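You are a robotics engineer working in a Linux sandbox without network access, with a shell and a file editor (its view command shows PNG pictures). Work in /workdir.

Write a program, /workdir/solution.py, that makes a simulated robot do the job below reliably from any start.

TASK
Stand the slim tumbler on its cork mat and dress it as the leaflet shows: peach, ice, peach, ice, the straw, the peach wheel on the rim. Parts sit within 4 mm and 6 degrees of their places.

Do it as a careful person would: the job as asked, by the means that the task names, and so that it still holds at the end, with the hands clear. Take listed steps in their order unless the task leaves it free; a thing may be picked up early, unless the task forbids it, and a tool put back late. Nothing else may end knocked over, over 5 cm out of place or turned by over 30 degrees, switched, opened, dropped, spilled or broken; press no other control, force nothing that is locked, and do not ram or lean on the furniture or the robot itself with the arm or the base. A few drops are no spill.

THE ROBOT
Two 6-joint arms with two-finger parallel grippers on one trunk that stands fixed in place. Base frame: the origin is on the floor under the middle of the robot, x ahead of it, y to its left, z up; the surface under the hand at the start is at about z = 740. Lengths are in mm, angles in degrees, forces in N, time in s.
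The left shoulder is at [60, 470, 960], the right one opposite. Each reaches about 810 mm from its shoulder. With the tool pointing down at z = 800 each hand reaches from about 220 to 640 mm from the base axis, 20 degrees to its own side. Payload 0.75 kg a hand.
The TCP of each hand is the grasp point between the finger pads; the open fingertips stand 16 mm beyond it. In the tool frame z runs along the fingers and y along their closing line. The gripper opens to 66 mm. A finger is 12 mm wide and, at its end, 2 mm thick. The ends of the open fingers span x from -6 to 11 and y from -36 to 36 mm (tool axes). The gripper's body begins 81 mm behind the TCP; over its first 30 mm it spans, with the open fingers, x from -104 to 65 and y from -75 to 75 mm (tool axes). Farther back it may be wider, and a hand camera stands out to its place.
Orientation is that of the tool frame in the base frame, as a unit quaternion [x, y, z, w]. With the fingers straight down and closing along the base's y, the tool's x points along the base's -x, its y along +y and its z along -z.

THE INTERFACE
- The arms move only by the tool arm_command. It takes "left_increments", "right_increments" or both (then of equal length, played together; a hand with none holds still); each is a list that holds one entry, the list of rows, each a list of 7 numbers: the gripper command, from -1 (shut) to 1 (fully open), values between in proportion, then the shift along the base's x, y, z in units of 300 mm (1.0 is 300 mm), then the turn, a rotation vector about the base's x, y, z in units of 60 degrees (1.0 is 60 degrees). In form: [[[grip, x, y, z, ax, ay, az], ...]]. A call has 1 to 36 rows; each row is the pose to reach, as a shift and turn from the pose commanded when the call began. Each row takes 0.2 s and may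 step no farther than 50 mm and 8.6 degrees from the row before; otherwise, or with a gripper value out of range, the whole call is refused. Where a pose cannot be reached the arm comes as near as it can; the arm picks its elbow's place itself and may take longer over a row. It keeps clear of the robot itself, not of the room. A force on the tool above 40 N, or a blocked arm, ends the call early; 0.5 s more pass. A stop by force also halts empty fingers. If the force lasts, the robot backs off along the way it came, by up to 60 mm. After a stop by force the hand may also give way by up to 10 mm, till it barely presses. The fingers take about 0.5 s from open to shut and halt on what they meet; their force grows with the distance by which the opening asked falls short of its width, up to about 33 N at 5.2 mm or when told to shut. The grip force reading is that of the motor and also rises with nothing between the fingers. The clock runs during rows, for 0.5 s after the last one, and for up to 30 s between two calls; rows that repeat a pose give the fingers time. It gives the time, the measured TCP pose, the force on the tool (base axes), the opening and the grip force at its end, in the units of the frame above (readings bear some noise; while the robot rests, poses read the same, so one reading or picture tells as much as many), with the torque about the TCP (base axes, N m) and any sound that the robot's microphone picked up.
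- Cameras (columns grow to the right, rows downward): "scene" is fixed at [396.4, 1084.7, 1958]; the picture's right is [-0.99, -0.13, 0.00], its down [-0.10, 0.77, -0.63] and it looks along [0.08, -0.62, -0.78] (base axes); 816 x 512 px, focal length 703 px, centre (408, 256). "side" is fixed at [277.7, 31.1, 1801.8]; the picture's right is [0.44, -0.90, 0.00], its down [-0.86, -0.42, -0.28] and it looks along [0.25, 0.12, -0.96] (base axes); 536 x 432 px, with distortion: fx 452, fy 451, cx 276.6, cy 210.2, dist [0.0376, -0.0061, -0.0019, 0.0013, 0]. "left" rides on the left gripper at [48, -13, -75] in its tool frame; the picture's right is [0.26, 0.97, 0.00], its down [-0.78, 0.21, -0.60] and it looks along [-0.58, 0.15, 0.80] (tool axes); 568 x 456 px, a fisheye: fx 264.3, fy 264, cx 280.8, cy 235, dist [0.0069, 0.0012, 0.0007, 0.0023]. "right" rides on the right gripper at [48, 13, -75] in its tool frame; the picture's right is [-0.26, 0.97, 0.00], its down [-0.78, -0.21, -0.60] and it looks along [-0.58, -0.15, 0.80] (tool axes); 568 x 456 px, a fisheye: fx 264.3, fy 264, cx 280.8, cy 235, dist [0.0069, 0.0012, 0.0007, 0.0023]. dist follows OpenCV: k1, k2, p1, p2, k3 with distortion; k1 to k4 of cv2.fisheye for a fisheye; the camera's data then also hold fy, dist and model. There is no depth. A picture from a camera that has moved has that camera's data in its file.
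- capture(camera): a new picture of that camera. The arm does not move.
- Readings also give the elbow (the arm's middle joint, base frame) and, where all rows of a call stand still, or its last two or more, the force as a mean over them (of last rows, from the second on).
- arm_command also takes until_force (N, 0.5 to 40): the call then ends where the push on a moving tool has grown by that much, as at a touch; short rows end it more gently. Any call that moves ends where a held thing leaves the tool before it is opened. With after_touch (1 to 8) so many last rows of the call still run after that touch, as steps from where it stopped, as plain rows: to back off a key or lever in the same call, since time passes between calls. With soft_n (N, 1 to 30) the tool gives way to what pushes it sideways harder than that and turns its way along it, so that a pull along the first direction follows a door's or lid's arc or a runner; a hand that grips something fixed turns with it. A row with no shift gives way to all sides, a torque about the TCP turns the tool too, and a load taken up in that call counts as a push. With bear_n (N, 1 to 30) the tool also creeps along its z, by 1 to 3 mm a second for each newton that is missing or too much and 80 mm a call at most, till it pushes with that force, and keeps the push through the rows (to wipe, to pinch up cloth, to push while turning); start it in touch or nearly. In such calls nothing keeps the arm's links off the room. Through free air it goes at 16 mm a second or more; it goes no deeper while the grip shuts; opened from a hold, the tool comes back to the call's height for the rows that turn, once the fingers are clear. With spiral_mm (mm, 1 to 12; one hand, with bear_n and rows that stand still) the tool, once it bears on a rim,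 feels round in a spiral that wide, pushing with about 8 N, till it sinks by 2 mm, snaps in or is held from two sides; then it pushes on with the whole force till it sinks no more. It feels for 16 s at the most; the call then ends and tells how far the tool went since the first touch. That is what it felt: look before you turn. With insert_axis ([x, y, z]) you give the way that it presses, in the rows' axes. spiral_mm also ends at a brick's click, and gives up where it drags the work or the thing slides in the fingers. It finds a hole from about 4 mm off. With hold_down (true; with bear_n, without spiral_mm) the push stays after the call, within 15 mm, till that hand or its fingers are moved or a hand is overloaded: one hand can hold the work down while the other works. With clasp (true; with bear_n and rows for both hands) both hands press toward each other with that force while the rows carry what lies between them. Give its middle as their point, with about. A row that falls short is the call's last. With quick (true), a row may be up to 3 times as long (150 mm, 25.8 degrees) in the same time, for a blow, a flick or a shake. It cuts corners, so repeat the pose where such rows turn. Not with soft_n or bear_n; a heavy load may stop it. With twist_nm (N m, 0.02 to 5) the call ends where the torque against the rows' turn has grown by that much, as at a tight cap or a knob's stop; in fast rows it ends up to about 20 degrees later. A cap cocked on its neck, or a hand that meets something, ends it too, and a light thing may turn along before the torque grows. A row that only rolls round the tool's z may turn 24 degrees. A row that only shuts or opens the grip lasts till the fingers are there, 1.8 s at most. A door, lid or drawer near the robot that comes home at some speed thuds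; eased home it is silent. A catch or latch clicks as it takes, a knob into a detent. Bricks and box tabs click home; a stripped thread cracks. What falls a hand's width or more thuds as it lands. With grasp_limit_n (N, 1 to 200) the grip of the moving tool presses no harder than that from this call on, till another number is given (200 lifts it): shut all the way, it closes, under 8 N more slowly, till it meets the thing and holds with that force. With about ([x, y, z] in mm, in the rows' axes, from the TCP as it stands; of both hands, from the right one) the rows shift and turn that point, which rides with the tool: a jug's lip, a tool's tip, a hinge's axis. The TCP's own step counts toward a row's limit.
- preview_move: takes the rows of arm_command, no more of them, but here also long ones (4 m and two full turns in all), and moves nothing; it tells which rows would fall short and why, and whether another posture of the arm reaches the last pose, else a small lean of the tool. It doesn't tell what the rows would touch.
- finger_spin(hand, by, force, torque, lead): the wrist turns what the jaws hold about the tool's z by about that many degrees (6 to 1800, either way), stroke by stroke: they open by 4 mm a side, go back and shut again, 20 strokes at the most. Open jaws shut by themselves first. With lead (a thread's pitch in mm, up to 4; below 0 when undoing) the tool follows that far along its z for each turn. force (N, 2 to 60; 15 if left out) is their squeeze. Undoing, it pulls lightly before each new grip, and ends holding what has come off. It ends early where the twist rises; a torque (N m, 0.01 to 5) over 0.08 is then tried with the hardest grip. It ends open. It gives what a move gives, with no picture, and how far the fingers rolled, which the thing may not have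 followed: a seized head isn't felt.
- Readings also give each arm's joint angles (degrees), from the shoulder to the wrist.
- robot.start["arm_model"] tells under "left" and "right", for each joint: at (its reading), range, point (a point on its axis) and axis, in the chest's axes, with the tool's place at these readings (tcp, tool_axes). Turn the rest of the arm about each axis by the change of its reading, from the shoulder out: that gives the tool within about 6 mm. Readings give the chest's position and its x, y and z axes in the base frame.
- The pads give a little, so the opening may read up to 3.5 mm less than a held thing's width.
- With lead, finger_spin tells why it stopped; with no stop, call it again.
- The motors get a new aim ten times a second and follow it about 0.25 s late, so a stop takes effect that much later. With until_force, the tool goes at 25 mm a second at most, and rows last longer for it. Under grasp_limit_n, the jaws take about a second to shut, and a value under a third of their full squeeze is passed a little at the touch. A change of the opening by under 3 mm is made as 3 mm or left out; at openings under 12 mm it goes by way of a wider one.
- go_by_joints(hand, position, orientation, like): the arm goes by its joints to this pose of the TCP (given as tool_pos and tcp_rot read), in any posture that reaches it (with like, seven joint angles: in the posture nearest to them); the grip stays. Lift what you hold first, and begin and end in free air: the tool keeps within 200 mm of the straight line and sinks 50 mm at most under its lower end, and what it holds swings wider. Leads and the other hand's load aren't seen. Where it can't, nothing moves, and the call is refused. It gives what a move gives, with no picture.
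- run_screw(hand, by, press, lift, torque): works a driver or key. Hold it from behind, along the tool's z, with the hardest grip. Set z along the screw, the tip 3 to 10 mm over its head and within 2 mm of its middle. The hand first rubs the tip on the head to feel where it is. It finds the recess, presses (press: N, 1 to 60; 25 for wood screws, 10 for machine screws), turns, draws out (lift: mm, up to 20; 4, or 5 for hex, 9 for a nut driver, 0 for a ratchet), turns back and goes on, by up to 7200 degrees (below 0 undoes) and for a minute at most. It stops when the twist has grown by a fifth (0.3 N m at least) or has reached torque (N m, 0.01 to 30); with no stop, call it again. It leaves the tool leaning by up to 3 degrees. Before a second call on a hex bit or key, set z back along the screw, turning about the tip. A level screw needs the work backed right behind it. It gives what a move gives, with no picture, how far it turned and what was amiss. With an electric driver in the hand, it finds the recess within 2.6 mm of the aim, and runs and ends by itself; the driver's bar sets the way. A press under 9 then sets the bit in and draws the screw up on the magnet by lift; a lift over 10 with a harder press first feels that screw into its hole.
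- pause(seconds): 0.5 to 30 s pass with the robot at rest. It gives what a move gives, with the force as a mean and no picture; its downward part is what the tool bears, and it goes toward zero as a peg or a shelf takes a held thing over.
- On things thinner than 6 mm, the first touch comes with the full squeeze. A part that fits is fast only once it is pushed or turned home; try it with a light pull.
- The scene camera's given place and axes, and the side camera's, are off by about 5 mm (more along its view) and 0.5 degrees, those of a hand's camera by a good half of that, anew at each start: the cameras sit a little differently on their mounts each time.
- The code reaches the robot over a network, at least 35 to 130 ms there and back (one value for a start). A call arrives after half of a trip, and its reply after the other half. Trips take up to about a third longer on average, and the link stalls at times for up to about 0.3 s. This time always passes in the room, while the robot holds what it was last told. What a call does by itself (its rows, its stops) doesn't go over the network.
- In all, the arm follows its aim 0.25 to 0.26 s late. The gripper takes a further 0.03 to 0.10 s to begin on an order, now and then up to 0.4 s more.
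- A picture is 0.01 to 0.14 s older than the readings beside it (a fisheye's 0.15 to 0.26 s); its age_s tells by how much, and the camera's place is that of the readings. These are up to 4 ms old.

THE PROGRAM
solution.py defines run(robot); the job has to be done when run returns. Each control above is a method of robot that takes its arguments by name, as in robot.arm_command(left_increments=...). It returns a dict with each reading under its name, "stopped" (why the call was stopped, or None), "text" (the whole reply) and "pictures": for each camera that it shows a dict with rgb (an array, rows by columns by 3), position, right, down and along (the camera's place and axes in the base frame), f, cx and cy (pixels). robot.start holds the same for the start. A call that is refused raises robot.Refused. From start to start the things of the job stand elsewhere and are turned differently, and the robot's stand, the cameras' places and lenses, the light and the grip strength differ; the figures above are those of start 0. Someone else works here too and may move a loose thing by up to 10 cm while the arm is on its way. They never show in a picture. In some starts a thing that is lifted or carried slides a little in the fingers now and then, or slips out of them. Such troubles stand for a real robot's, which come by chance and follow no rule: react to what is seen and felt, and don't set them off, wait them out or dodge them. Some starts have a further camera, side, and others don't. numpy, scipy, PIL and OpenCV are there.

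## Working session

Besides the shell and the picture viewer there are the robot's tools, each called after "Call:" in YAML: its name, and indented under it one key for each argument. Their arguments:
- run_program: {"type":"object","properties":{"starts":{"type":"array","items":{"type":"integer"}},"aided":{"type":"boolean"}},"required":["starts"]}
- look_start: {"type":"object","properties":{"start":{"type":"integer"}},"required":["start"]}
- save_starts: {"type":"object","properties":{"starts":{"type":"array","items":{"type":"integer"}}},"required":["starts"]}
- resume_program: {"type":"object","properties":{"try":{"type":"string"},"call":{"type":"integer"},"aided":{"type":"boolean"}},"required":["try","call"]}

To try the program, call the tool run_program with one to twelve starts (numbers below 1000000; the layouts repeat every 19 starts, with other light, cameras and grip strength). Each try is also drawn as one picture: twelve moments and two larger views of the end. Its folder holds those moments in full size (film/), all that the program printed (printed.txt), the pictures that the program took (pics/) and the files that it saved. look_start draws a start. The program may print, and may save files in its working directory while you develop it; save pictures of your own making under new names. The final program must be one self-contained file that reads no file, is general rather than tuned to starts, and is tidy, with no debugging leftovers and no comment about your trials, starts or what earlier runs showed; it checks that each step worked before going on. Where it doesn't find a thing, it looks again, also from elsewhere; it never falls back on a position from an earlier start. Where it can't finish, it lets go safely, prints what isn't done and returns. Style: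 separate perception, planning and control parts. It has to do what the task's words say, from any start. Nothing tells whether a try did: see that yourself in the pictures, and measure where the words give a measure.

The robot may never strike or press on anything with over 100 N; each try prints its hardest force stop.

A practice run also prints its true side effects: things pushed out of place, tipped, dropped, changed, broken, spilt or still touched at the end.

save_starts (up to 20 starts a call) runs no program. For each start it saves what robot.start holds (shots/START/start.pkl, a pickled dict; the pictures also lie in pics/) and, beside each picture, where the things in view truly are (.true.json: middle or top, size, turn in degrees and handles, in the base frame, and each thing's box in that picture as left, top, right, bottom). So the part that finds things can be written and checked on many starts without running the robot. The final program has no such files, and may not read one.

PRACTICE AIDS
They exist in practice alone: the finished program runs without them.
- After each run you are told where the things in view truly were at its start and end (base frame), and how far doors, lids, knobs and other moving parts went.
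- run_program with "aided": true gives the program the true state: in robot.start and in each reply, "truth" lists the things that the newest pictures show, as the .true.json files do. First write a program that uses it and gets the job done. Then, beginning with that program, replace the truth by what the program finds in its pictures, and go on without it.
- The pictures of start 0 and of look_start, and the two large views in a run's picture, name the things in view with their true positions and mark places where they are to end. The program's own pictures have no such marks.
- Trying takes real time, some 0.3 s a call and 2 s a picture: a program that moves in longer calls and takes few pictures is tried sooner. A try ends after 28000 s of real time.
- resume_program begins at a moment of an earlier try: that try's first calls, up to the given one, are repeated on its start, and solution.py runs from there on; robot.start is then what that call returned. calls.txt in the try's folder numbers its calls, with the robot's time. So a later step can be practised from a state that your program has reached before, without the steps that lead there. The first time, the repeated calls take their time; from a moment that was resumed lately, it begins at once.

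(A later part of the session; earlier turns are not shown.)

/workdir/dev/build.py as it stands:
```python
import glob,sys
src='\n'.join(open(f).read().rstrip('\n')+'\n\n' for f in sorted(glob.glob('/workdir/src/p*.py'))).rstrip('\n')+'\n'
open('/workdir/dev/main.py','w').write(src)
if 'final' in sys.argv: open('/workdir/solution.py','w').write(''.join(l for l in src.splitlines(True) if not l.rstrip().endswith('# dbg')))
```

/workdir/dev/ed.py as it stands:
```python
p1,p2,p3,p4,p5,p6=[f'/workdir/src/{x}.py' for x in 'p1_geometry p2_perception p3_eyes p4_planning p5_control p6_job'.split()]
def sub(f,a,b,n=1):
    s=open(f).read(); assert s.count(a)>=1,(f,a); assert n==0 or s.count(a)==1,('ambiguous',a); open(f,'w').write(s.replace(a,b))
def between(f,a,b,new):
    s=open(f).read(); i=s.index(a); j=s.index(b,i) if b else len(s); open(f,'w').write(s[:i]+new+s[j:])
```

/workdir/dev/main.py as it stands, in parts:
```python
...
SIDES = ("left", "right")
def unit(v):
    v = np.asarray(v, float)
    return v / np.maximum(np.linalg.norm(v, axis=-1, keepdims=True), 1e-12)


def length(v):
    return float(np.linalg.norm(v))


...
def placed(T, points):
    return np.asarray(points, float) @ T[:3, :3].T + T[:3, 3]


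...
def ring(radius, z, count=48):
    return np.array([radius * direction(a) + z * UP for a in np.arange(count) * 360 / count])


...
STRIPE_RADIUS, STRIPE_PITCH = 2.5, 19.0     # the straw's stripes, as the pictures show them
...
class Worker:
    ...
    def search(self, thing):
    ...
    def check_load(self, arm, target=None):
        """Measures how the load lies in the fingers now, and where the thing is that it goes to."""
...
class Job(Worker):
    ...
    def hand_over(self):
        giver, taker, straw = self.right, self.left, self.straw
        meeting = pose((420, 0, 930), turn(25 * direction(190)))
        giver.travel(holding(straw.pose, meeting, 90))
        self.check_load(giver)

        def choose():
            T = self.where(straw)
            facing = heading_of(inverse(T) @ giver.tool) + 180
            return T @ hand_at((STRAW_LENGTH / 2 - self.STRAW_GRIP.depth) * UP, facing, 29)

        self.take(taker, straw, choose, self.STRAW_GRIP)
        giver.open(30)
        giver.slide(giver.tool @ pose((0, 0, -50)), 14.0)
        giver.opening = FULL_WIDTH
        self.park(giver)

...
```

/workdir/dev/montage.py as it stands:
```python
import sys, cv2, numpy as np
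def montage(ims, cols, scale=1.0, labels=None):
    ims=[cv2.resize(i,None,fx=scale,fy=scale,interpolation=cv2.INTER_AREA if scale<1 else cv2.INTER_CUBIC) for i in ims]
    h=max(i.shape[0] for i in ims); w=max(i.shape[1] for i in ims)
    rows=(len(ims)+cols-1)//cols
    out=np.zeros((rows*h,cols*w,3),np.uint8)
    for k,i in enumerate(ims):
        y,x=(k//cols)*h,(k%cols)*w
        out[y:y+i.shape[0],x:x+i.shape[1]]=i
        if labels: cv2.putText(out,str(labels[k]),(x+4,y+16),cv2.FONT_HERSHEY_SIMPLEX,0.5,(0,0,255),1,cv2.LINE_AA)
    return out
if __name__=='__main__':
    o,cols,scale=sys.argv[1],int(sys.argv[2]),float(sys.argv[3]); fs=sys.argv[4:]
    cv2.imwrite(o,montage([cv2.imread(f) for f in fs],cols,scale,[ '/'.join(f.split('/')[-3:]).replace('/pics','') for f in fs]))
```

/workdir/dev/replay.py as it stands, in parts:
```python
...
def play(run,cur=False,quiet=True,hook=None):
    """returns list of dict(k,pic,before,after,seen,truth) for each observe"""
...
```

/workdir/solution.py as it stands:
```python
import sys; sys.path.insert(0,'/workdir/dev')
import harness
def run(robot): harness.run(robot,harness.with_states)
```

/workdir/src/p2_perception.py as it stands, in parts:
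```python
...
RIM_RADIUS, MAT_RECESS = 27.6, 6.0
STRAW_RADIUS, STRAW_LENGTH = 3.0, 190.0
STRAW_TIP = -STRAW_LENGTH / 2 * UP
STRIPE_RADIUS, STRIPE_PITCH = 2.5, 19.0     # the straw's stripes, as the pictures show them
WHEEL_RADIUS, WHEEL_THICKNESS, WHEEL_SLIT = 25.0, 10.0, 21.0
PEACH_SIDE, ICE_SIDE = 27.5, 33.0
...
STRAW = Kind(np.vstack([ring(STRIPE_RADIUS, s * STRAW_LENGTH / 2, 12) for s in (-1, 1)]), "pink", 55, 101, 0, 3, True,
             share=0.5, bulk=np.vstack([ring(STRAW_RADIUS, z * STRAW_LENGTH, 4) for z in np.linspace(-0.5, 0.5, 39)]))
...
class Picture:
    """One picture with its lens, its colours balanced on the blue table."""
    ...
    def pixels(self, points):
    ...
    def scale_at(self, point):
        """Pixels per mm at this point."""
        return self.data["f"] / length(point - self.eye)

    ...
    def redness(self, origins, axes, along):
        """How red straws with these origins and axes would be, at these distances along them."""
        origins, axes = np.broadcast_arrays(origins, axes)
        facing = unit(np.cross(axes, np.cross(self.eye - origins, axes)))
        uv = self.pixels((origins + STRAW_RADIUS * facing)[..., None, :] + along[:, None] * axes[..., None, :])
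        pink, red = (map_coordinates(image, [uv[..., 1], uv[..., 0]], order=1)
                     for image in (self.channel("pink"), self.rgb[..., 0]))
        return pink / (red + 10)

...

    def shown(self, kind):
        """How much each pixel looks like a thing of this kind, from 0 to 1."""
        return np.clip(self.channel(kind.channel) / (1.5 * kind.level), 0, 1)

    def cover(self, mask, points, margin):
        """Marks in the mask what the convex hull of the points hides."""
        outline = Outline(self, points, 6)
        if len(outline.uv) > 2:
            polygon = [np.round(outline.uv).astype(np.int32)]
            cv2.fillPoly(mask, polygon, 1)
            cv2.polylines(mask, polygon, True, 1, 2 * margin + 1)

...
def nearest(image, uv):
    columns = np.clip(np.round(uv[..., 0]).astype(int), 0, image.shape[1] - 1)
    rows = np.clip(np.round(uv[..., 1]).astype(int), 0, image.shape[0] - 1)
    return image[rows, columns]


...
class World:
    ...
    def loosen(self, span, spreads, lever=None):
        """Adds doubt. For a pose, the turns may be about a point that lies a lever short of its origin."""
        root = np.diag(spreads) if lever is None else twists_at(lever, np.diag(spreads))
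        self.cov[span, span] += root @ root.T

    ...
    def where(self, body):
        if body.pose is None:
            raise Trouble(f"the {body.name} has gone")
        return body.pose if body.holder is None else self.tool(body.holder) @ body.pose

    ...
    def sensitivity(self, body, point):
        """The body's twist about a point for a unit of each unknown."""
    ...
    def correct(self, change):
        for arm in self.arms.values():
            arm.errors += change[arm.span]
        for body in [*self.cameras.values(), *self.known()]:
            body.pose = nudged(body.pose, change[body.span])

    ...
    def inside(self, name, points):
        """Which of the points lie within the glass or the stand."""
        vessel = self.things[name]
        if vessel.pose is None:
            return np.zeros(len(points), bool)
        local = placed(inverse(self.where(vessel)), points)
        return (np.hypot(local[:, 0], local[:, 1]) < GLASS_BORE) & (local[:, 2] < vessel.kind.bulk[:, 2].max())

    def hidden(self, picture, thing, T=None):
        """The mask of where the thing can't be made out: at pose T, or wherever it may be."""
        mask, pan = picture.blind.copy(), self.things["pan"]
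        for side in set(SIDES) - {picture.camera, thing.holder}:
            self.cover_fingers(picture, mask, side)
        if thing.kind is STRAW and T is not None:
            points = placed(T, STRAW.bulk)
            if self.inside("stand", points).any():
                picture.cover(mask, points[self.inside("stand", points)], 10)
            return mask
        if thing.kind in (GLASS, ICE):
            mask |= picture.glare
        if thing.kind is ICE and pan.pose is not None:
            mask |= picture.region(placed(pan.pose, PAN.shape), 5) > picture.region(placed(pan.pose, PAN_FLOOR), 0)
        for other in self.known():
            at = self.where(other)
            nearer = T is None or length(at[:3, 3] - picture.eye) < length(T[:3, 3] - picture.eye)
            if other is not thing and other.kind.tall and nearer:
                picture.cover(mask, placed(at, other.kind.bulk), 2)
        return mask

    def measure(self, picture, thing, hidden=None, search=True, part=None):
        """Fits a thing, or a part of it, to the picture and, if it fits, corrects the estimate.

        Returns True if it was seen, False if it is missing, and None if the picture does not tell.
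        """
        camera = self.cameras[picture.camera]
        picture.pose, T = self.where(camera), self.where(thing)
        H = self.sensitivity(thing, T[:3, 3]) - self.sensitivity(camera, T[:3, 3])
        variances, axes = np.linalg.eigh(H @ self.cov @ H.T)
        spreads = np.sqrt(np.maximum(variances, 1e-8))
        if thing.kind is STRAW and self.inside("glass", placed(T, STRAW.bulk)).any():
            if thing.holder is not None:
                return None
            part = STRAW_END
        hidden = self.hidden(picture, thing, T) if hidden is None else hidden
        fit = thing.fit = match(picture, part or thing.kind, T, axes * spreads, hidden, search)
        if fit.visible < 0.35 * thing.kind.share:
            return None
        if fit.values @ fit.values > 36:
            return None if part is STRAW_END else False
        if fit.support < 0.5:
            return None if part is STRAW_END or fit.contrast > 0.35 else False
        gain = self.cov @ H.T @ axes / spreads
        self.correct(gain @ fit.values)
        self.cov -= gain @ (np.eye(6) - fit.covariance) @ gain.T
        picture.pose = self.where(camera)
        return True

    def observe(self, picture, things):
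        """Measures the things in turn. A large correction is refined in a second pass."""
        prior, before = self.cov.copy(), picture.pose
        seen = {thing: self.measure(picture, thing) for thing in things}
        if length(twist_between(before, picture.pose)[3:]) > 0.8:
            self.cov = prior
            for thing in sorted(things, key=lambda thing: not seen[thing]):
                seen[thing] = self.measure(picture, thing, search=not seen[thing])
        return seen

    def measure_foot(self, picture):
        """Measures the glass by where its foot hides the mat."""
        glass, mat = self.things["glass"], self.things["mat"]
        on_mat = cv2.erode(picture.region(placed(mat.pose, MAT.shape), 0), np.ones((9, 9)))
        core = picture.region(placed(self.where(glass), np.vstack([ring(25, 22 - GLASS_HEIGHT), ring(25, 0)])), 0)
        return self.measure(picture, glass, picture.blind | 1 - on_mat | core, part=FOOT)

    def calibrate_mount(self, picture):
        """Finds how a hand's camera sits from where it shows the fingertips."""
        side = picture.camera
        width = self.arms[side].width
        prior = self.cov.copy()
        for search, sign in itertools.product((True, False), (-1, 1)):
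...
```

View /workdir/tmp/a.png

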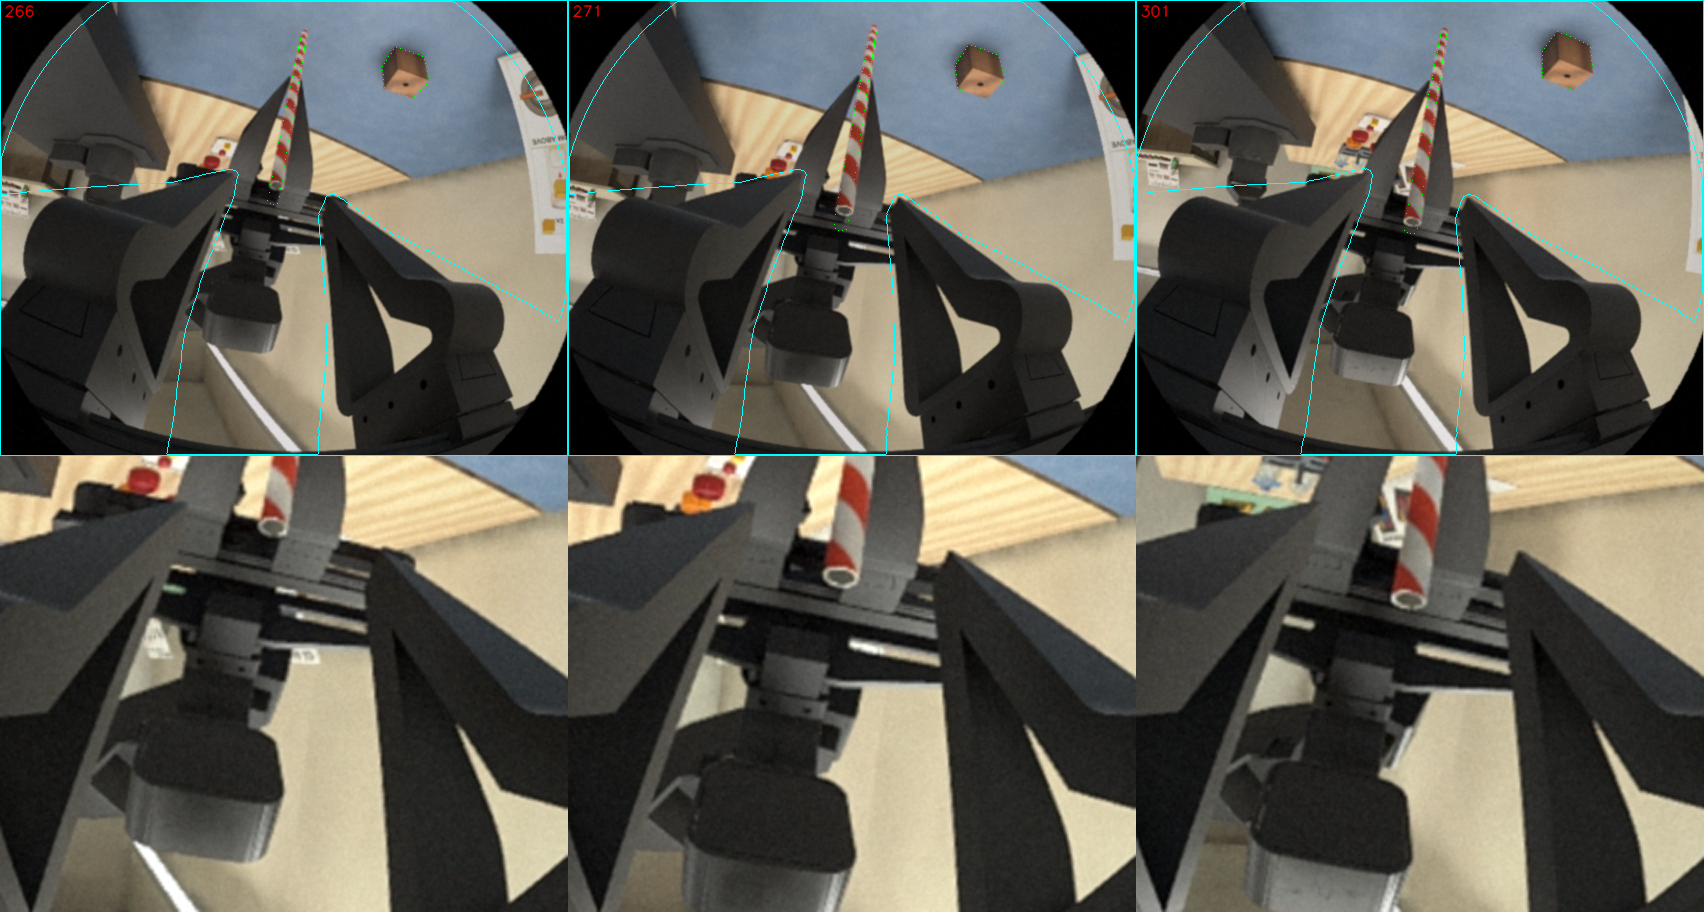

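```bash
cd /workdir/dev && sed -n 276,292p ../src/p2_perception.py && cat > e4.py <<'EOF'
from ed import *
sub(p2,'''    def shown(self, kind):''','''    def straw_end(self, end, axis, hidden):
        """How far beyond this point the stripes of a straw end along its axis. None if that does not show."""
        along = np.arange(-32, 24, 0.5)
        across = unit(np.cross(axis, self.eye - end))
        red = self.redness(end + np.outer([-2.4, 0, 2.4], across), axis, along).max(0)
        last = np.argmax(np.cumsum(np.where(red > 0.3, 1.0, -0.6)))
        near = end + np.outer(along[last] + np.arange(-8, 7), axis)
        if last < 16 or last > len(along) - 12 or nearest(hidden, self.pixels(near)).any():
            return None
        return along[last] + 0.5

    def shown(self, kind):''')
sub(p2,'''        if thing.kind is STRAW and T is not None:
            points = placed(T, STRAW.bulk)
            if self.inside("stand", points).any():
                picture.cover(mask, points[self.inside("stand", points)], 10)
            return mask
''','''        if thing.kind is STRAW and T is not None:
            points = placed(T, STRAW.bulk)
            if self.inside("stand", points).any():
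                picture.cover(mask, points[self.inside("stand", points)], 10)
            return mask
''')
sub(p2,'''        picture.pose = self.where(camera)
        return True

    def observe''','''        picture.pose = self.where(camera)
        if thing.kind is STRAW and picture.camera in SIDES:
            self.measure_ends(picture, thing, hidden)
        return True

    def measure_ends(self, picture, straw, hidden):
        """Corrects the estimate by where the straw's ends show, of which its outline tells little."""
        camera = self.cameras[picture.camera]
        for sign in (1, -1):
            T = self.where(straw)
            end, axis = placed(T, -sign * STRAW_TIP), sign * T[:3, 2]
            beyond = None if self.inside("glass", end[None]).any() else picture.straw_end(end, axis, hidden)
            if beyond is not None:
                ray = unit(end - picture.eye)
                sideways = axis - (axis @ ray) * ray
                h = unit(sideways) @ (self.sensitivity(straw, end) - self.sensitivity(camera, end))[:3]
                variance = h @ self.cov @ h + 1.5 * sideways @ sideways + (0.6 / picture.scale_at(end)) ** 2
                offset, gain = beyond * length(sideways), self.cov @ h / variance
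                print("  end", picture.camera, sign, beyond, round(offset, 1), round(variance ** 0.5, 1))  # dbg
                if offset ** 2 < 16 * variance:
                    self.correct(gain * offset)
                    self.cov -= np.outer(gain, gain) * variance
                    picture.pose = self.where(camera)

    def observe''')
EOF
python e4.py; python build.py; cat > t35.py <<'EOF'
from replay import *
import io,contextlib
b=io.StringIO()
with contextlib.redirect_stdout(b): m,S,log=play(sys.argv[1],True,False)
o=[]
for l in b.getvalue().splitlines():
    w=l.split()
    if 'end' in w[:2]: o.append(f"{w[0]}{w[2][0]}{'T' if w[3]=='1' else 'B'} {w[4]}({w[5]}/{w[6]})")
    elif 'took straw' in l or 'Trying' in l or 'DIV' in l or 'EXC' in l: o.append('\n'+l+'\n')
print(' '.join(o))
EOF
python t35.py 60/28
```

```text
        outline = Outline(picture, placed(moved, kind.shape))
        seen = outline.in_sight(hidden)
        if seen.sum() < 8:
            return Match(values, np.eye(6))
        offsets, steps = outline.edges(channel, reach)
        good = seen & (steps > 0.3 * kind.level)
        if kind.share < 1:      # stripes don't show where the ends are
            heights = placed(inverse(moved), outline.points)[:, 2]
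            good &= (heights > kind.shape[:, 2].min() + 0.01) & (heights < kind.shape[:, 2].max() - 0.01)
        rows = np.einsum("pi,pij->pj", outline.normals, outline.motion(moved[:3, 3])) @ root
        A = np.c_[rows, np.full(len(rows), growth), drift * outline.normals][good]
        wanted = (offsets + rows @ values)[good]
        unknowns = np.r_[values, 0, 0, 0]
        for softness in (reach, reach / 2, 1.0):
            weights = 1 / (1 + ((wanted - A @ unknowns) / (softness * noise)) ** 2) / noise ** 2
            covariance = np.linalg.inv((A.T * weights) @ A + np.eye(9))
            unknowns = covariance @ (A.T * weights) @ wanted
[220]rT -3.5(-3.3/2.3) [222]rT -6.0(-5.4/2.1) [222]rT -3.0(-2.7/2.1) [227]rT -0.5(-0.4/1.6) [230]rT 0.5(0.4/1.4) [235]rT 1.0(0.7/1.2) 
[246] took straw off [ 1.6 -2.1  4. ] width 5.4
 [257]lT -16.5(-13.1/2.2) [260]lT -17.0(-13.3/2.1) [266]lT -5.0(-4.1/2.1) [271]lT 0.0(0.0/1.5) 
[280] took straw off [ 5.9 -1.  -1.2] width 40.5
 
[280] Trying again, as the straw is not where it was.
 [286]lT -16.5(-11.2/1.8) [295]lT -11.5(-8.9/1.9) [299]lT -1.0(-0.8/1.9) [299]lB -14.5(-4.9/1.8) [301]lT -2.0(-1.8/1.5) 
[303] took straw off [ 2.6 -1.2  1.1] width 5.4
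 [304]lB -10.0(-3.4/2.7) [308]lB -21.0(-7.1/2.1) [310]lB -19.0(-6.4/2.1) [315]lB -17.5(-5.8/2.1) [319]lB -16.0(-5.3/2.1) [364]lT -1.0(-0.8/2.1) [387]lT 0.0(0.0/1.3) [391]lT 0.5(0.4/1.2) [396]lT 0.5(0.4/1.2) 
[406] took straw off [ 0.1 -0.9 -0.1] width 5.8
 [460]lT -2.0(-1.9/1.5) [468]lT -1.0(-0.8/1.5) [470]lT 0.5(0.1/0.7) [471]lT -0.5(-0.1/0.5) [473]lT -0.5(-0.3/0.8)
```

```bash
cd /workdir/dev && cat > e5.py <<'EOF'
from ed import *
between(p2,"    def measure_ends","    def observe",'''    def measure_top(self, picture, straw, hidden):
        """Corrects the estimate by where the straw's top shows, of which its outline tells little."""
        camera, T = self.cameras[picture.camera], self.where(straw)
        top, axis = placed(T, -STRAW_TIP), T[:3, 2]
        beyond = picture.straw_end(top, axis, hidden)
        if beyond is not None:
            ray = unit(top - picture.eye)
            sideways = axis - (axis @ ray) * ray
            h = unit(sideways) @ (self.sensitivity(straw, top) - self.sensitivity(camera, top))[:3]
            variance = h @ self.cov @ h + 1.5 * sideways @ sideways + (0.6 / picture.scale_at(top)) ** 2
            offset, gain = beyond * length(sideways), self.cov @ h / variance
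            print("  end", picture.camera, 1, beyond, round(offset, 1), round(variance ** 0.5, 1))  # dbg
            if offset ** 2 < 16 * variance:
                self.correct(gain * offset)
                self.cov -= np.outer(gain, gain) * variance
                picture.pose = self.where(camera)

''')
sub(p2,'''        if thing.kind is STRAW and picture.camera in SIDES:
            self.measure_ends(picture, thing, hidden)''','''        if thing.kind is STRAW and picture.scale_at(placed(T, -STRAW_TIP)) > 1.2:
            self.measure_top(picture, thing, hidden)''')
sub(p6,'''        self.check_load(giver)

''','''        self.check_load(giver)
        self.world.loosen(straw.span, [6, 6, 6, 1, 1, 1])      # the two arms may disagree

''')
EOF
python e5.py; python build.py; for r in 28 29 24 31; do python t35.py 60/$r | tr '\n' ' ' | sed 's/  */ /g'; echo; echo; done
```

```text
[222]rT -4.0(-3.6/2.5) [222]rT -1.5(-1.3/2.5) [227]rT 0.5(0.4/1.7) [230]rT 1.0(0.8/1.4) [235]rT 1.5(1.0/1.2) [246] took straw off [ 0.8 -2.1 4.2] width 5.4 [257]lT -15.5(-12.1/6.4) [260]lT 2.0(1.4/1.6) [266]lT 0.0(0.0/1.3) [271]lT 10.0(7.8/1.3) [280] took straw off [16.3 -2. -1.3] width 40.5 [280] Trying again, as the straw is not where it was. [286]lT 7.0(4.4/6.2) [295]lT 8.0(5.6/1.7) [299]lT 13.0(9.5/1.4) [301]lT 12.0(9.5/1.7) [303] took straw off [19.3 -3.1 -2.8] width 5.4 [357] Trying again, as the straw has slipped out of the fingers. [364]lT -1.0(-0.8/2.1) [387]lT 0.0(0.0/1.3) [391]lT 0.5(0.4/1.2) [396]lT 0.5(0.4/1.2) [405] took straw off [-0.7 -0.8 -0.4] width 5.8 [460]lT -2.0(-1.9/1.5) [468]lT -1.0(-0.8/1.5) [470]lT 1.0(0.2/0.7) [471]lT -1.0(-0.2/0.5) [473]lT -1.0(-0.5/0.7) 

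[227]rT 0.0(0.0/1.7) [232]rT 0.5(0.4/1.5) [238]rT 0.5(0.4/1.4) [244]rT 1.0(0.7/1.2) [252] took straw off [-0. 0.2 2.4] width 5.5 [263]lT -5.5(-4.1/6.4) [268]lT 0.5(0.4/1.4) [271]lT 10.5(8.0/1.3) [276]lT 10.0(8.2/1.6) [285] took straw off [ 9.9 -1.7 -6.1] width 5.5 [326] Trying again, as a piece is in the straw's way. [327]lT 0.5(0.5/2.0) [328]lT -0.5(-0.5/1.5) [330]lT 0.0(0.0/1.4) [336]lT -0.5(-0.5/1.4) [341]lT 0.0(0.0/1.4) [436]lT -13.5(-11.9/1.7) 

[237]rT -3.5(-3.1/1.8) [237]rT -2.0(-1.8/1.8) [242]rT -19.5(-16.3/1.5) [247]rT -19.5(-15.1/1.6) [252]rT -19.5(-13.2/1.6) [256] took straw off [-2. -1.6 3.7] width 5.6 [267]lT -8.5(-6.4/6.4) [274]lT 1.5(1.1/1.5) [278]lT 11.0(8.2/1.3) [281]lT 10.0(8.1/1.5) [288] took straw off [14.8 -2.5 -2.5] width 5.6 [400] Trying again, as the wheel's slit has not taken the rim. [413]lT 1.5(0.8/1.1) DIVERGED at 416 capture capture 

[209]rT -0.5(-0.5/1.7) [209]rT -1.0(-0.9/1.7) [214]rT 0.0(0.0/1.5) [218]rT 0.0(0.0/1.3) [225]rT 1.0(0.7/1.2) [228] took straw off [-0.3 0.4 1.5] width 5.6 [239]lT -6.5(-4.9/6.4) [242]lT 9.5(7.2/1.4) [246]lT 9.5(7.5/1.6) [249]lT 8.0(6.8/1.8) [257] took straw off [ 11.3 -2.3 -11.6] width 5.6 [381]lT -13.0(-11.4/1.7) 
```

```bash
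cd /workdir/dev && cat > t36.py <<'EOF'
from replay import *
import cv2
from montage import montage
ims=[];lab=[]
def hook(m,r):
    orig=m.Picture.straw_end
    def f(p,end,axis,hidden):
        o=orig(p,end,axis,hidden)
        if r.k in want:
            u=p.pixels(end); x,y=np.clip(u.round().astype(int),[70,90],[490,360]); k=3
            im=cv2.resize(np.clip(p.rgb[y-90:y+90,x-65:x+65,::-1],0,255).astype(np.uint8),None,fx=k,fy=k,interpolation=cv2.INTER_CUBIC)
            for a in list(range(-30,25,10))+([o] if o is not None else []):
                q=(p.pixels(end+a*axis)-[x-65,y-90]+0.5)*k; cv2.circle(im,tuple(q.round().astype(int).tolist()),3,(255,0,0) if a is o else (0,255,0) if a==0 else (0,255,255),-1)
            ims.append(im); lab.append(f"{r.k} {o}")
        return o
    m.Picture.straw_end=f; hook.undo=lambda:setattr(m.Picture,'straw_end',orig)
for run,want in eval(sys.argv[1]):
    play(run,True,True,hook); hook.undo()
cv2.imwrite('/workdir/tmp/a.png',montage(ims,4,1,lab))
EOF
python t36.py "[('60/31',[239,242,246,381]),('60/24',[237,242,278])]"
```

```text
DIVERGED at 416 capture capture
```

View /workdir/tmp/a.png

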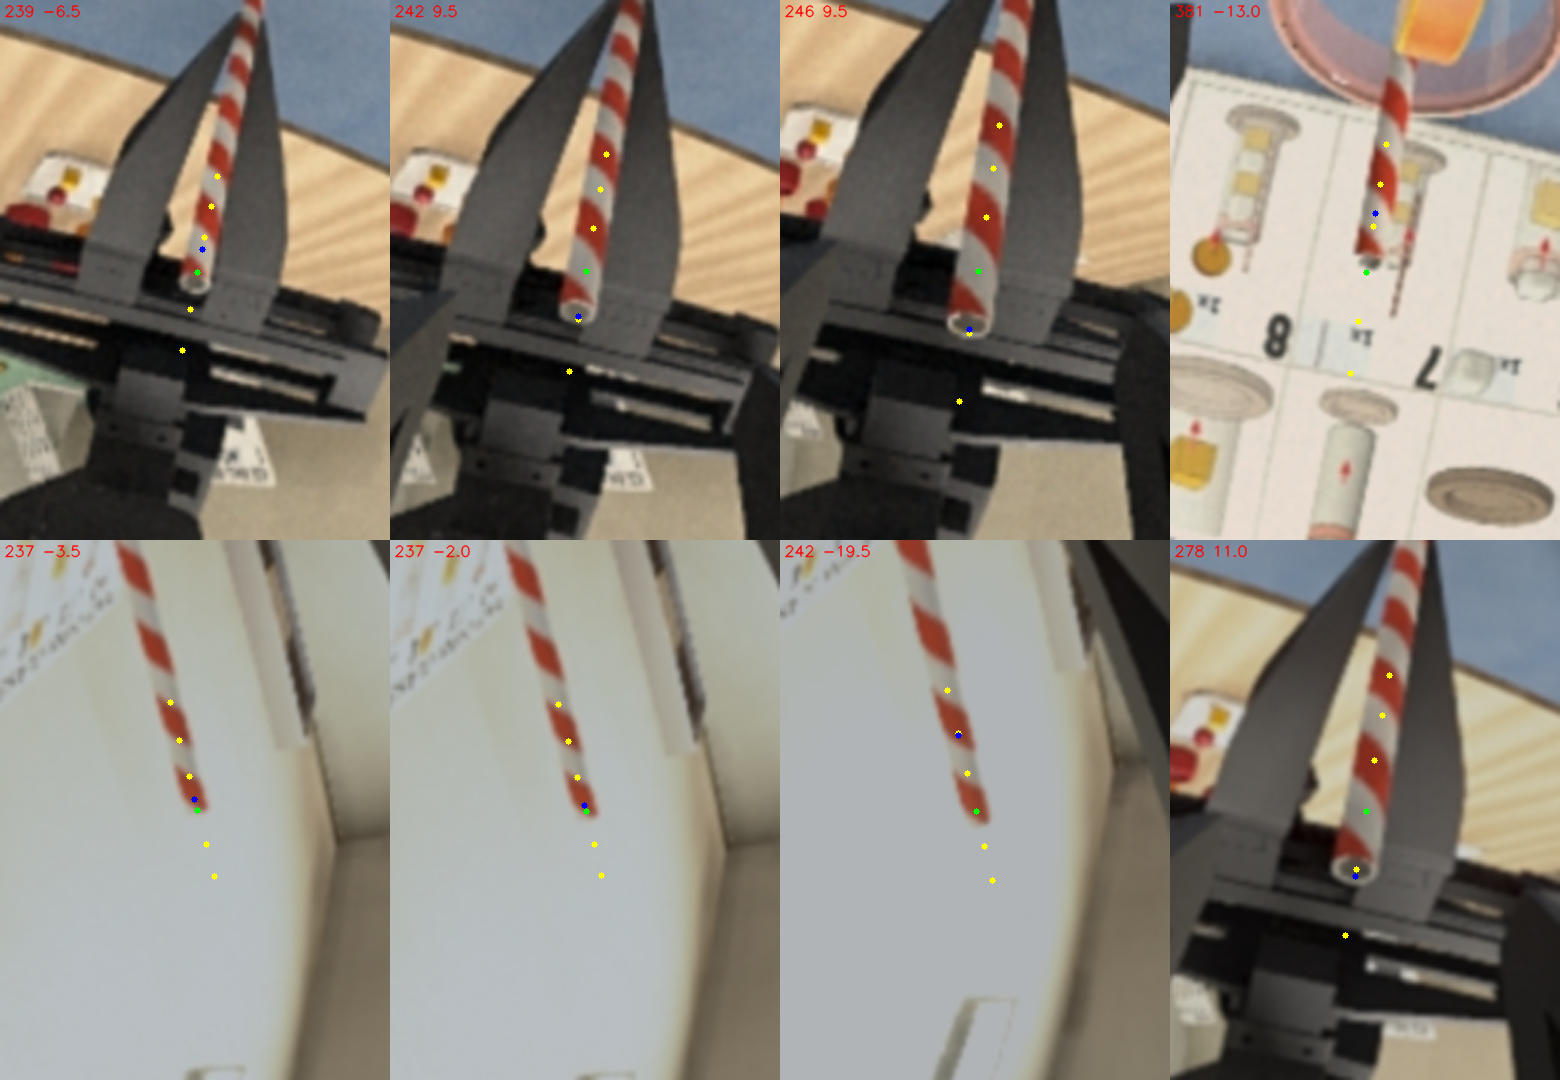

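```bash
cd /workdir/dev && cat > e6.py <<'EOF'
from ed import *
between(p2,"    def straw_end","    def shown",'''    def straw_end(self, end, axis, hidden):
        """How far beyond this point a straw ends along its axis, or None if that does not show.

        It ends between its last red and the place where the next red is due.
        """
        along = np.arange(-45, 32, 0.5)
        across = unit(np.cross(axis, self.eye - end))
        reds = along[self.redness(end + np.outer(np.linspace(-2.6, 2.6, 5), across), axis, along).max(0) > 0.22]
        gaps = np.diff(np.r_[reds, along[-1]]) > 12
        if not gaps.any():
            return None
        last = reds[np.argmax(gaps)]
        due = reds[reds > last - STRIPE_PITCH][0] + STRIPE_PITCH
        near = end + np.outer(last + np.arange(-8, 9), axis)
        if last < along[0] + STRIPE_PITCH or nearest(hidden, self.pixels(near)).any():
            return None
        return (last + due) / 2

''')
sub(p2,"1.5 * sideways @ sideways","3 * sideways @ sideways")
EOF
python e6.py; python build.py; for r in 28 29 24 31 27 30; do python t35.py 60/$r | tr '\n' ' ' | sed 's/  */ /g; s/Trying again, as//g'; echo; echo; done
```

```text
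[222]rT -2.75(-2.5/2.7) [222]rT 2.0(1.8/2.7) [227]rT 1.0(0.8/2.2) [230]rT -3.75(-2.8/1.8) [235]rT 1.5(1.0/1.6) [246] took straw off [ 1.4 -1.1 0.6] width 5.4 [257]lT -4.75(-3.7/6.5) [260]lT 8.5(6.6/2.0) [266]lT -8.75(-7.4/1.9) [271]lT -4.25(-3.8/1.9) [280] took straw off [ 1.3 -0.5 2.8] width 40.5 [280]  the straw is not where it was. [286]lT -10.75(-7.9/6.3) [295]lT 11.75(8.3/2.0) [299]lT 10.75(8.0/2.1) [301]lT 5.25(4.3/2.1) [303] took straw off [ 19.4 -3.9 -15.7] width 5.4 [351]  the straw has slipped out of the fingers. [362]lT 1.75(0.8/2.1) [364]lT -0.75(-0.6/1.4) [387]lT -0.25(-0.2/1.5) [391]lT -0.25(-0.2/1.6) [395]  the wheel is not where it was. [396]lT -0.25(-0.2/1.6) [434]  the wheel is not where it was. [444]  the wheel is not where it was. DIVERGED at 476 capture capture 

[227]rT 5.0(4.6/2.0) [232]rT -0.75(-0.6/1.9) [238]rT -0.75(-0.6/1.8) [244]rT 3.5(2.4/1.6) [252] took straw off [ 0.1 0.7 -0.7] width 5.5 [263]lT 0.75(0.6/6.5) [268]lT -1.75(-1.4/2.0) [271]lT 1.75(1.4/1.9) [276]lT 1.25(1.1/2.0) [285] took straw off [ 3.6 -1.4 -10.4] width 5.5 [292]lT 1.25(1.1/2.0) [296]lT 0.75(0.7/1.8) [301]lT 0.75(0.7/1.8) [326]  a piece is in the straw's way. [404]  the wheel is not where it was. [412]  the wheel is not where it was. DIVERGED at 444 capture capture 

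[237]rT -2.25(-2.0/2.1) [237]rT -1.75(-1.6/2.1) [242]rT -1.25(-1.0/1.9) [247]rT 3.75(2.9/1.7) [252]rT -2.25(-1.5/1.6) [256] took straw off [-1.5 -1.4 2. ] width 5.6 [267]lT 0.25(0.2/6.5) [274]lT 0.25(0.2/2.0) [278]lT 1.25(1.0/1.8) [281]lT 0.75(0.7/2.0) [288] took straw off [ 8.8 -2.2 -8.5] width 5.6 [400]  the wheel's slit has not taken the rim. [413]lT 3.25(1.8/1.2) DIVERGED at 416 capture capture 

[209]rT 0.25(0.2/2.1) [209]rT -0.25(-0.2/2.1) [214]rT -0.25(-0.2/1.9) [218]rT -0.25(-0.2/1.7) [225]rT 4.5(3.0/1.5) [228] took straw off [ 1.5 -0.9 0. ] width 5.6 [239]lT 2.75(2.1/6.5) [242]lT -0.75(-0.6/2.0) [246]lT -0.25(-0.2/1.9) [249]lT 6.25(5.7/2.0) [257] took straw off [ 4.3 -1.5 -10.9] width 5.6 [381]lT -2.25(-2.0/2.0) [386]lT -2.75(-1.5/1.6) 

[241]rT -0.25(-0.2/2.1) [246]rT 0.5(0.4/1.9) [248]rT 0.0(0.0/1.8) [252]rT -0.5(-0.3/1.6) [256] took straw off [ 0.7 -1.6 1.6] width 5.6 [267]lT 1.75(1.3/6.5) [282]lT -0.25(-0.2/2.0) [287]lT -0.25(-0.2/1.9) [292]lT -0.25(-0.2/2.0) [297] took straw off [ 5.1 -1. -5.7] width 5.6 [357]lT 0.25(0.2/2.2) [368]lT 0.25(0.2/1.7) [370]lT 0.25(0.2/1.7) [375]lT 0.75(0.7/1.7) [377] took straw off [ 1.2 -0.7 1.3] width 5.6 [394]lT -0.25(-0.2/2.4) [405]lT -0.25(-0.2/1.7) [409]lT 0.25(0.2/1.7) [413]lT 0.25(0.2/1.7) [415] took straw off [-0.3 -0.3 0.3] width 5.6 [429]lT -1.25(-0.9/2.4) [434]lT -0.25(-0.2/1.8) [438]lT 0.75(0.6/1.7) [442]lT 0.25(0.2/1.7) [446] took straw off [ 0.1 -0.5 -0.5] width 5.6 [511]  the wheel is not where it was. DIVERGED at 519 capture capture 

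[220]rT 1.75(1.6/2.0) [227]rT -3.25(-2.7/1.9) [232]rT 1.25(0.9/1.7) [236]rT 1.0(0.7/1.5) [240] took straw off [0.4 0.1 0.8] width 5.4 [251]lT -1.25(-1.0/6.5) [256]lT -3.25(-2.5/2.0) [260]lT 0.75(0.6/1.8) [268]lT 0.25(0.2/1.9) [274] took straw off [ 6.9 -0.8 -5.5] width 5.4 [357]lT 6.25(2.5/2.0) [360]lT 1.75(0.9/1.1) [364]lT 1.25(0.6/1.0) 
```

```bash
cd /workdir/dev && python t36.py "[('60/28',[230,257,260,266,295]),('60/31',[225,249]),('60/29',[227])]"
```

```text
DIVERGED at 476 capture capture
DIVERGED at 444 capture capture
```

View /workdir/tmp/a.png

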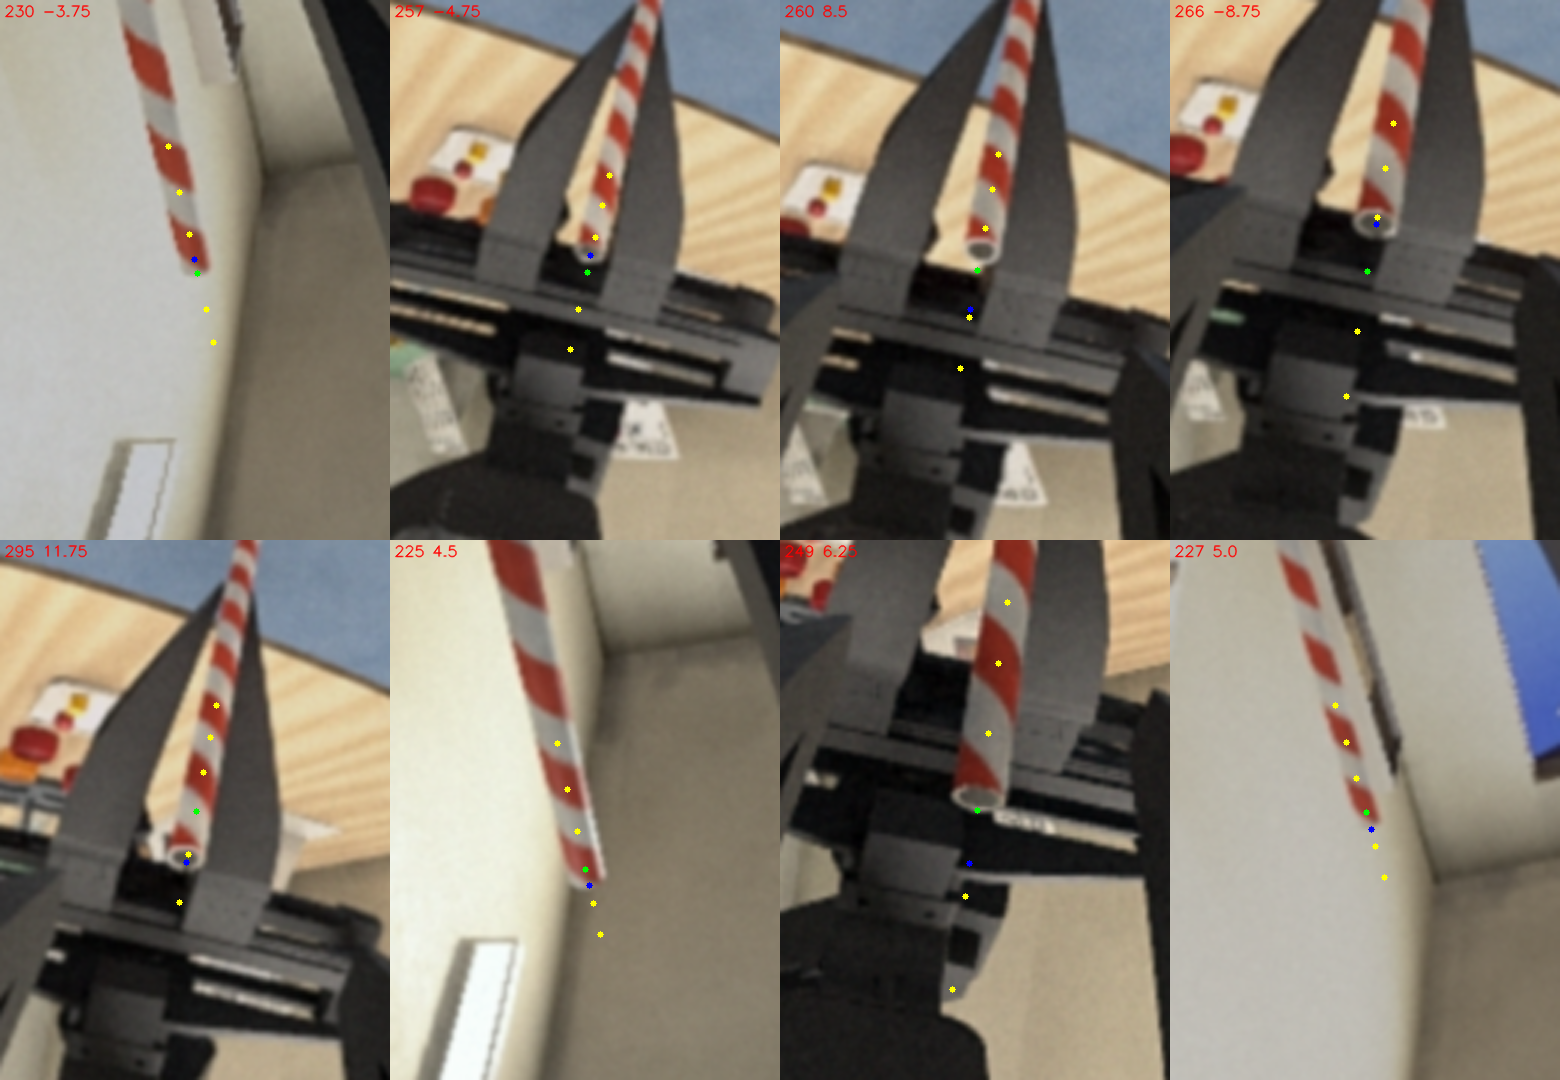

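```bash
cd /workdir/dev && cat > e7.py <<'EOF'
from ed import *
sub(p2,"return pink / (red + 10)","return 1.3 * pink / (red + 60)")
sub(p2,"axis, along).max(0) > 0.22]","axis, along).max(0) > 0.2]")
EOF
python e7.py; python build.py; sed -i "s/elif 'took straw' in l or 'Trying' in l or/elif 'took straw' in l or/" t35.py; for r in 60/28 60/29 60/24 60/31 60/25 60/26 59/22; do PYTHONHASHSEED=1 python t35.py $r | tr '\n' ' ' | sed 's/  */ /g; s/Trying again, as//g; s/([^)]*)//g; s/T / /g'; echo; done
```

```text
[222]r -2.75 [222]r 2.25 [227]r -3.25 [230]r 2.0 [235]r 1.0 [246] took straw off [ 1.4 -1.1 0.9] width 5.4 [257]l -5.25 [260]l -3.75 [266]l -0.25 [271]l 0.75 [280] took straw off [10.5 -1.8 -6.6] width 40.5 [286]l -5.25 [295]l 9.25 [299]l 4.25 [301]l 2.75 [303] took straw off [ 18.5 -3.9 -16.7] width 5.4 [362]l 2.25 [364]l -0.75 [387]l -0.25 [391]l -0.25 [396]l -0.25 DIVERGED at 476 capture capture 
[227]r 5.25 [232]r -0.75 [238]r -0.75 [244]r -0.75 [252] took straw off [-0.5 1.1 -0. ] width 5.5 [263]l 1.75 [268]l -1.75 [271]l 1.25 [276]l 0.25 [285] took straw off [ 4.1 -1.4 -11.9] width 5.5 [290]l 0.25 [292]l 0.25 [296]l 0.25 [301]l 0.25 DIVERGED at 444 capture capture 
[237]r -1.75 [237]r -1.75 [242]r -1.25 [247]r -0.75 [252]r 3.75 [256] took straw off [-1.3 -1.4 1.7] width 5.6 [267]l -0.25 [274]l 0.25 [278]l 1.25 [281]l 0.25 [288] took straw off [ 8.8 -2.2 -8. ] width 5.6 [413]l 3.75 DIVERGED at 416 capture capture 
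[209]r 0.25 [209]r -0.25 [214]r -0.25 [218]r -0.25 [225]r 4.5 [228] took straw off [ 1.5 -0.9 0. ] width 5.6 [239]l 2.75 [242]l -0.75 [246]l 0.25 [249]l -0.75 [257] took straw off [ 1.8 -0.6 -5.2] width 5.6 [381]l -1.75 [386]l -2.75 
[235]r -2.25 [235]r -1.75 [242]r 3.5 [246]r 3.5 [250]r 3.25 [255] took straw off [-1.6 0.3 -0.6] width 5.6 [267]l 0.25 [276]l 0.75 [279]l 1.25 [284]l -0.75 [293] took straw off [ 5.9 -0.9 -8.6] width 5.6 [361]l -0.25 [374]l -0.25 [382]l 12.75 [385]l -0.25 [387] took straw off [-0.5 -0.3 -1.2] width 5.6 [447]l -0.75 [449]l 6.25 [452]l -0.75 
[325]r 1.25 [325]r 2.0 [328]r 1.25 [336]r 0.25 [341]r 0.0 [353] took straw off [-0.5 -1. -0. ] width 5.4 [364]l 1.75 [369]l -0.75 [373]l -0.75 [377]l -0.25 [401] took straw off [ 3.6 -0.8 -5.3] width 5.8 [549]l 3.25 [555]l 0.25 [558]l -0.25 [564]l -0.25 [569]l -0.25 [579]l 0.75 [584]l -0.75 
[234]r -3.75 [234]r 1.0 [253]r 0.0 [256]r -0.25 [260]r 0.0 [264] took straw off [-0.5 -0.4 -0.3] width 5.5 [275]l -3.25 [280]l -1.25 [285]l -0.25 [288]l -0.25 [297] took straw off [12.5 -2.6 -7.5] width 4.8 [306]l 0.75 [315]l 0.25 [321]l 0.25 [326]l -0.25 [331] took straw off [ 7.6 -2.6 -9.6] width 5.5 [411]l -1.25 [420]l -0.25 [424]l 8.25 [430] took straw off [0.1 0.4 0.5] width 5.5 DIVERGED at 449 capture capture 
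```

```bash
cd /workdir/dev && cat > t37.py <<'EOF'
from replay import *
import io,contextlib,re
import main as m
np.set_printoptions(precision=1,suppress=True)
radius=float(sys.argv[1])
m.STRAW.shape=np.vstack([m.ring(radius,s*95,12) for s in (-1,1)])
class Done(BaseException): pass
o=[]
for run in sys.argv[2:]:
    b=io.StringIO()
    orig=m.Job.sink_straw
    def stop(*a): raise End
    m.Job.sink_straw=stop
    with contextlib.redirect_stdout(b): play(run,True,False)
    m.Job.sink_straw=orig
    for l in [l for l in b.getvalue().splitlines() if 'took straw' in l][1:]:
        v=np.array([float(x) for x in re.search(r'off \[(.*)\]',l).group(1).split()])
        o.append(f"{run[3:]}:({v@[0.87,0,-0.48]:.0f},{v@[-0.48,0,-0.87]:.0f})")
print(radius,' '.join(o))
EOF
export PYTHONHASHSEED=1; (python t37.py 2.5 60/28 60/29 60/24 60/31 60/25 60/26 60/30 59/22;  python t37.py 2.75 60/28 60/29 60/24 60/31 60/25 60/26 60/30 59/22 ) ; python t37.py 3.0 60/28 60/29 60/24 60/31 60/25 60/26 60/30 59/22
```

```text
2.5 28:(12,1) 28:(24,6) 29:(9,8) 24:(11,3) 31:(4,4) 25:(9,5) 26:(6,3) 30:(8,1) 22:(14,1) 22:(11,5)
2.75 28:(11,-0) 28:(20,4) 29:(4,6) 24:(9,2) 31:(2,2) 25:(5,3) 26:(4,2) 30:(6,0) 22:(11,-1) 22:(9,3)
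3.0 28:(7,-2) 28:(16,2) 29:(1,5) 24:(5,-0) 31:(-0,1) 25:(2,1) 26:(0,1) 30:(4,-2) 22:(7,-3) 22:(6,2)
```

```bash
cd /workdir/dev && cat > e8.py <<'EOF'
from ed import *
sub(p2,"""STRIPE_RADIUS, STRIPE_PITCH = 2.5, 19.0     # the straw's stripes, as the pictures show them
""","""STRIPE_PITCH = 19.0
""")
sub(p2,"STRIPE_RADIUS","STRAW_RADIUS",0)
EOF
grep -c STRIPE_RADIUS ../src/p2_perception.py; python e8.py; python build.py; for r in 60/28 60/27 60/25 59/22; do PYTHONHASHSEED=1 python t35.py $r | tr '\n' ' ' | sed 's/  */ /g; s/Trying again, as//g; s/([^)]*)//g; s/T / /g'; echo; done; grep -n "def spot_straw_in_glass" -A22 ../src/p3_eyes.py | head -5
```

```text
3
[222]r -2.25 [222]r 2.75 [227]r -2.75 [230]r 2.75 [235]r 1.5 [246] took straw off [ 1.4 -2. 2.8] width 5.4 [257]l -5.25 [260]l -1.75 [266]l 0.25 [271]l 0.75 [280] took straw off [ 6.9 -1. -1.9] width 40.5 [286]l -7.75 [295]l 10.25 [299]l 4.75 [301]l 3.25 [303] took straw off [13.4 -2.7 -9.8] width 5.4 [364]l -0.25 [387]l 0.25 [391]l -0.25 [396]l -0.25 [406] took straw off [-0.8 -0.1 0.8] width 5.8 [460]l -1.75 [468]l 1.25 [470]l 2.75 [471]l -0.25 [473]l 0.25 
[241]r 0.0 [246]r 0.75 [248]r 0.25 [252]r -0.25 [256] took straw off [ 0.5 -1.7 2.2] width 5.6 [267]l 1.75 [282]l 0.25 [287]l -0.25 [292]l 0.25 [297] took straw off [0.7 0.5 0. ] width 5.6 [357]l -0.25 [368]l 0.25 [370]l -0.25 [375]l 0.75 [377] took straw off [ 0.6 -0.3 2.3] width 5.6 [394]l -0.25 [405]l -0.75 [409]l -0.25 [413]l 0.25 [415] took straw off [-0.5 -0.2 1. ] width 5.6 [429]l -1.25 [434]l -0.25 [438]l 0.75 [442]l 0.25 [446] took straw off [-0.7 -0.4 -0. ] width 5.6 
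[235]r -3.25 [235]r -2.25 [242]r 2.0 [246]r 2.0 [250]r 1.75 [255] took straw off [-1.2 0.5 0.3] width 5.6 [267]l -2.75 [276]l 4.25 [279]l 2.75 [284]l 1.25 [293] took straw off [ 1.5 0.2 -2. ] width 5.6 [361]l -0.75 [374]l -0.25 [382]l 12.5 [385]l -0.25 [387] took straw off [-1.1 -0.2 -0.7] width 5.6 [447]l -1.25 [450]l 2.75 [452]l -0.75 
[234]r 0.0 [234]r 0.0 [253]r -3.75 [256]r 0.75 [260]r 0.75 [264] took straw off [-0.7 -0.5 0.2] width 5.5 [275]l -5.25 [280]l 0.25 [285]l -0.25 [288]l 0.75 [297] took straw off [ 7.7 -1.5 -0.6] width 4.8 [306]l -5.75 [315]l 3.75 [321]l 2.25 [326]l 1.25 [331] took straw off [ 4.6 -1.8 -4.3] width 5.5 [411]l -1.25 [420]l -0.75 [424]l 7.75 [434] took straw off [-20.7 -16.8 14. ] width 5.5 DIVERGED at 449 capture capture 
70:    def spot_straw_in_glass(self, straw):
71-        """Searches the last picture, which looks down into the glass, for the straw that stands in it."""
72-        rim, wall = self.world.place(self.world.things["glass"]), GLASS_BORE - STRAW_RADIUS
73-        ends = [(ring(low, -GLASS_DEPTH, 180), np.roll(ring(high, 0, 180), twist, axis=0))
74-                for low, high, twist in itertools.product((wall, wall - 3), wall - np.arange(0, 9, 2), range(-45, 46, 2))]
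```

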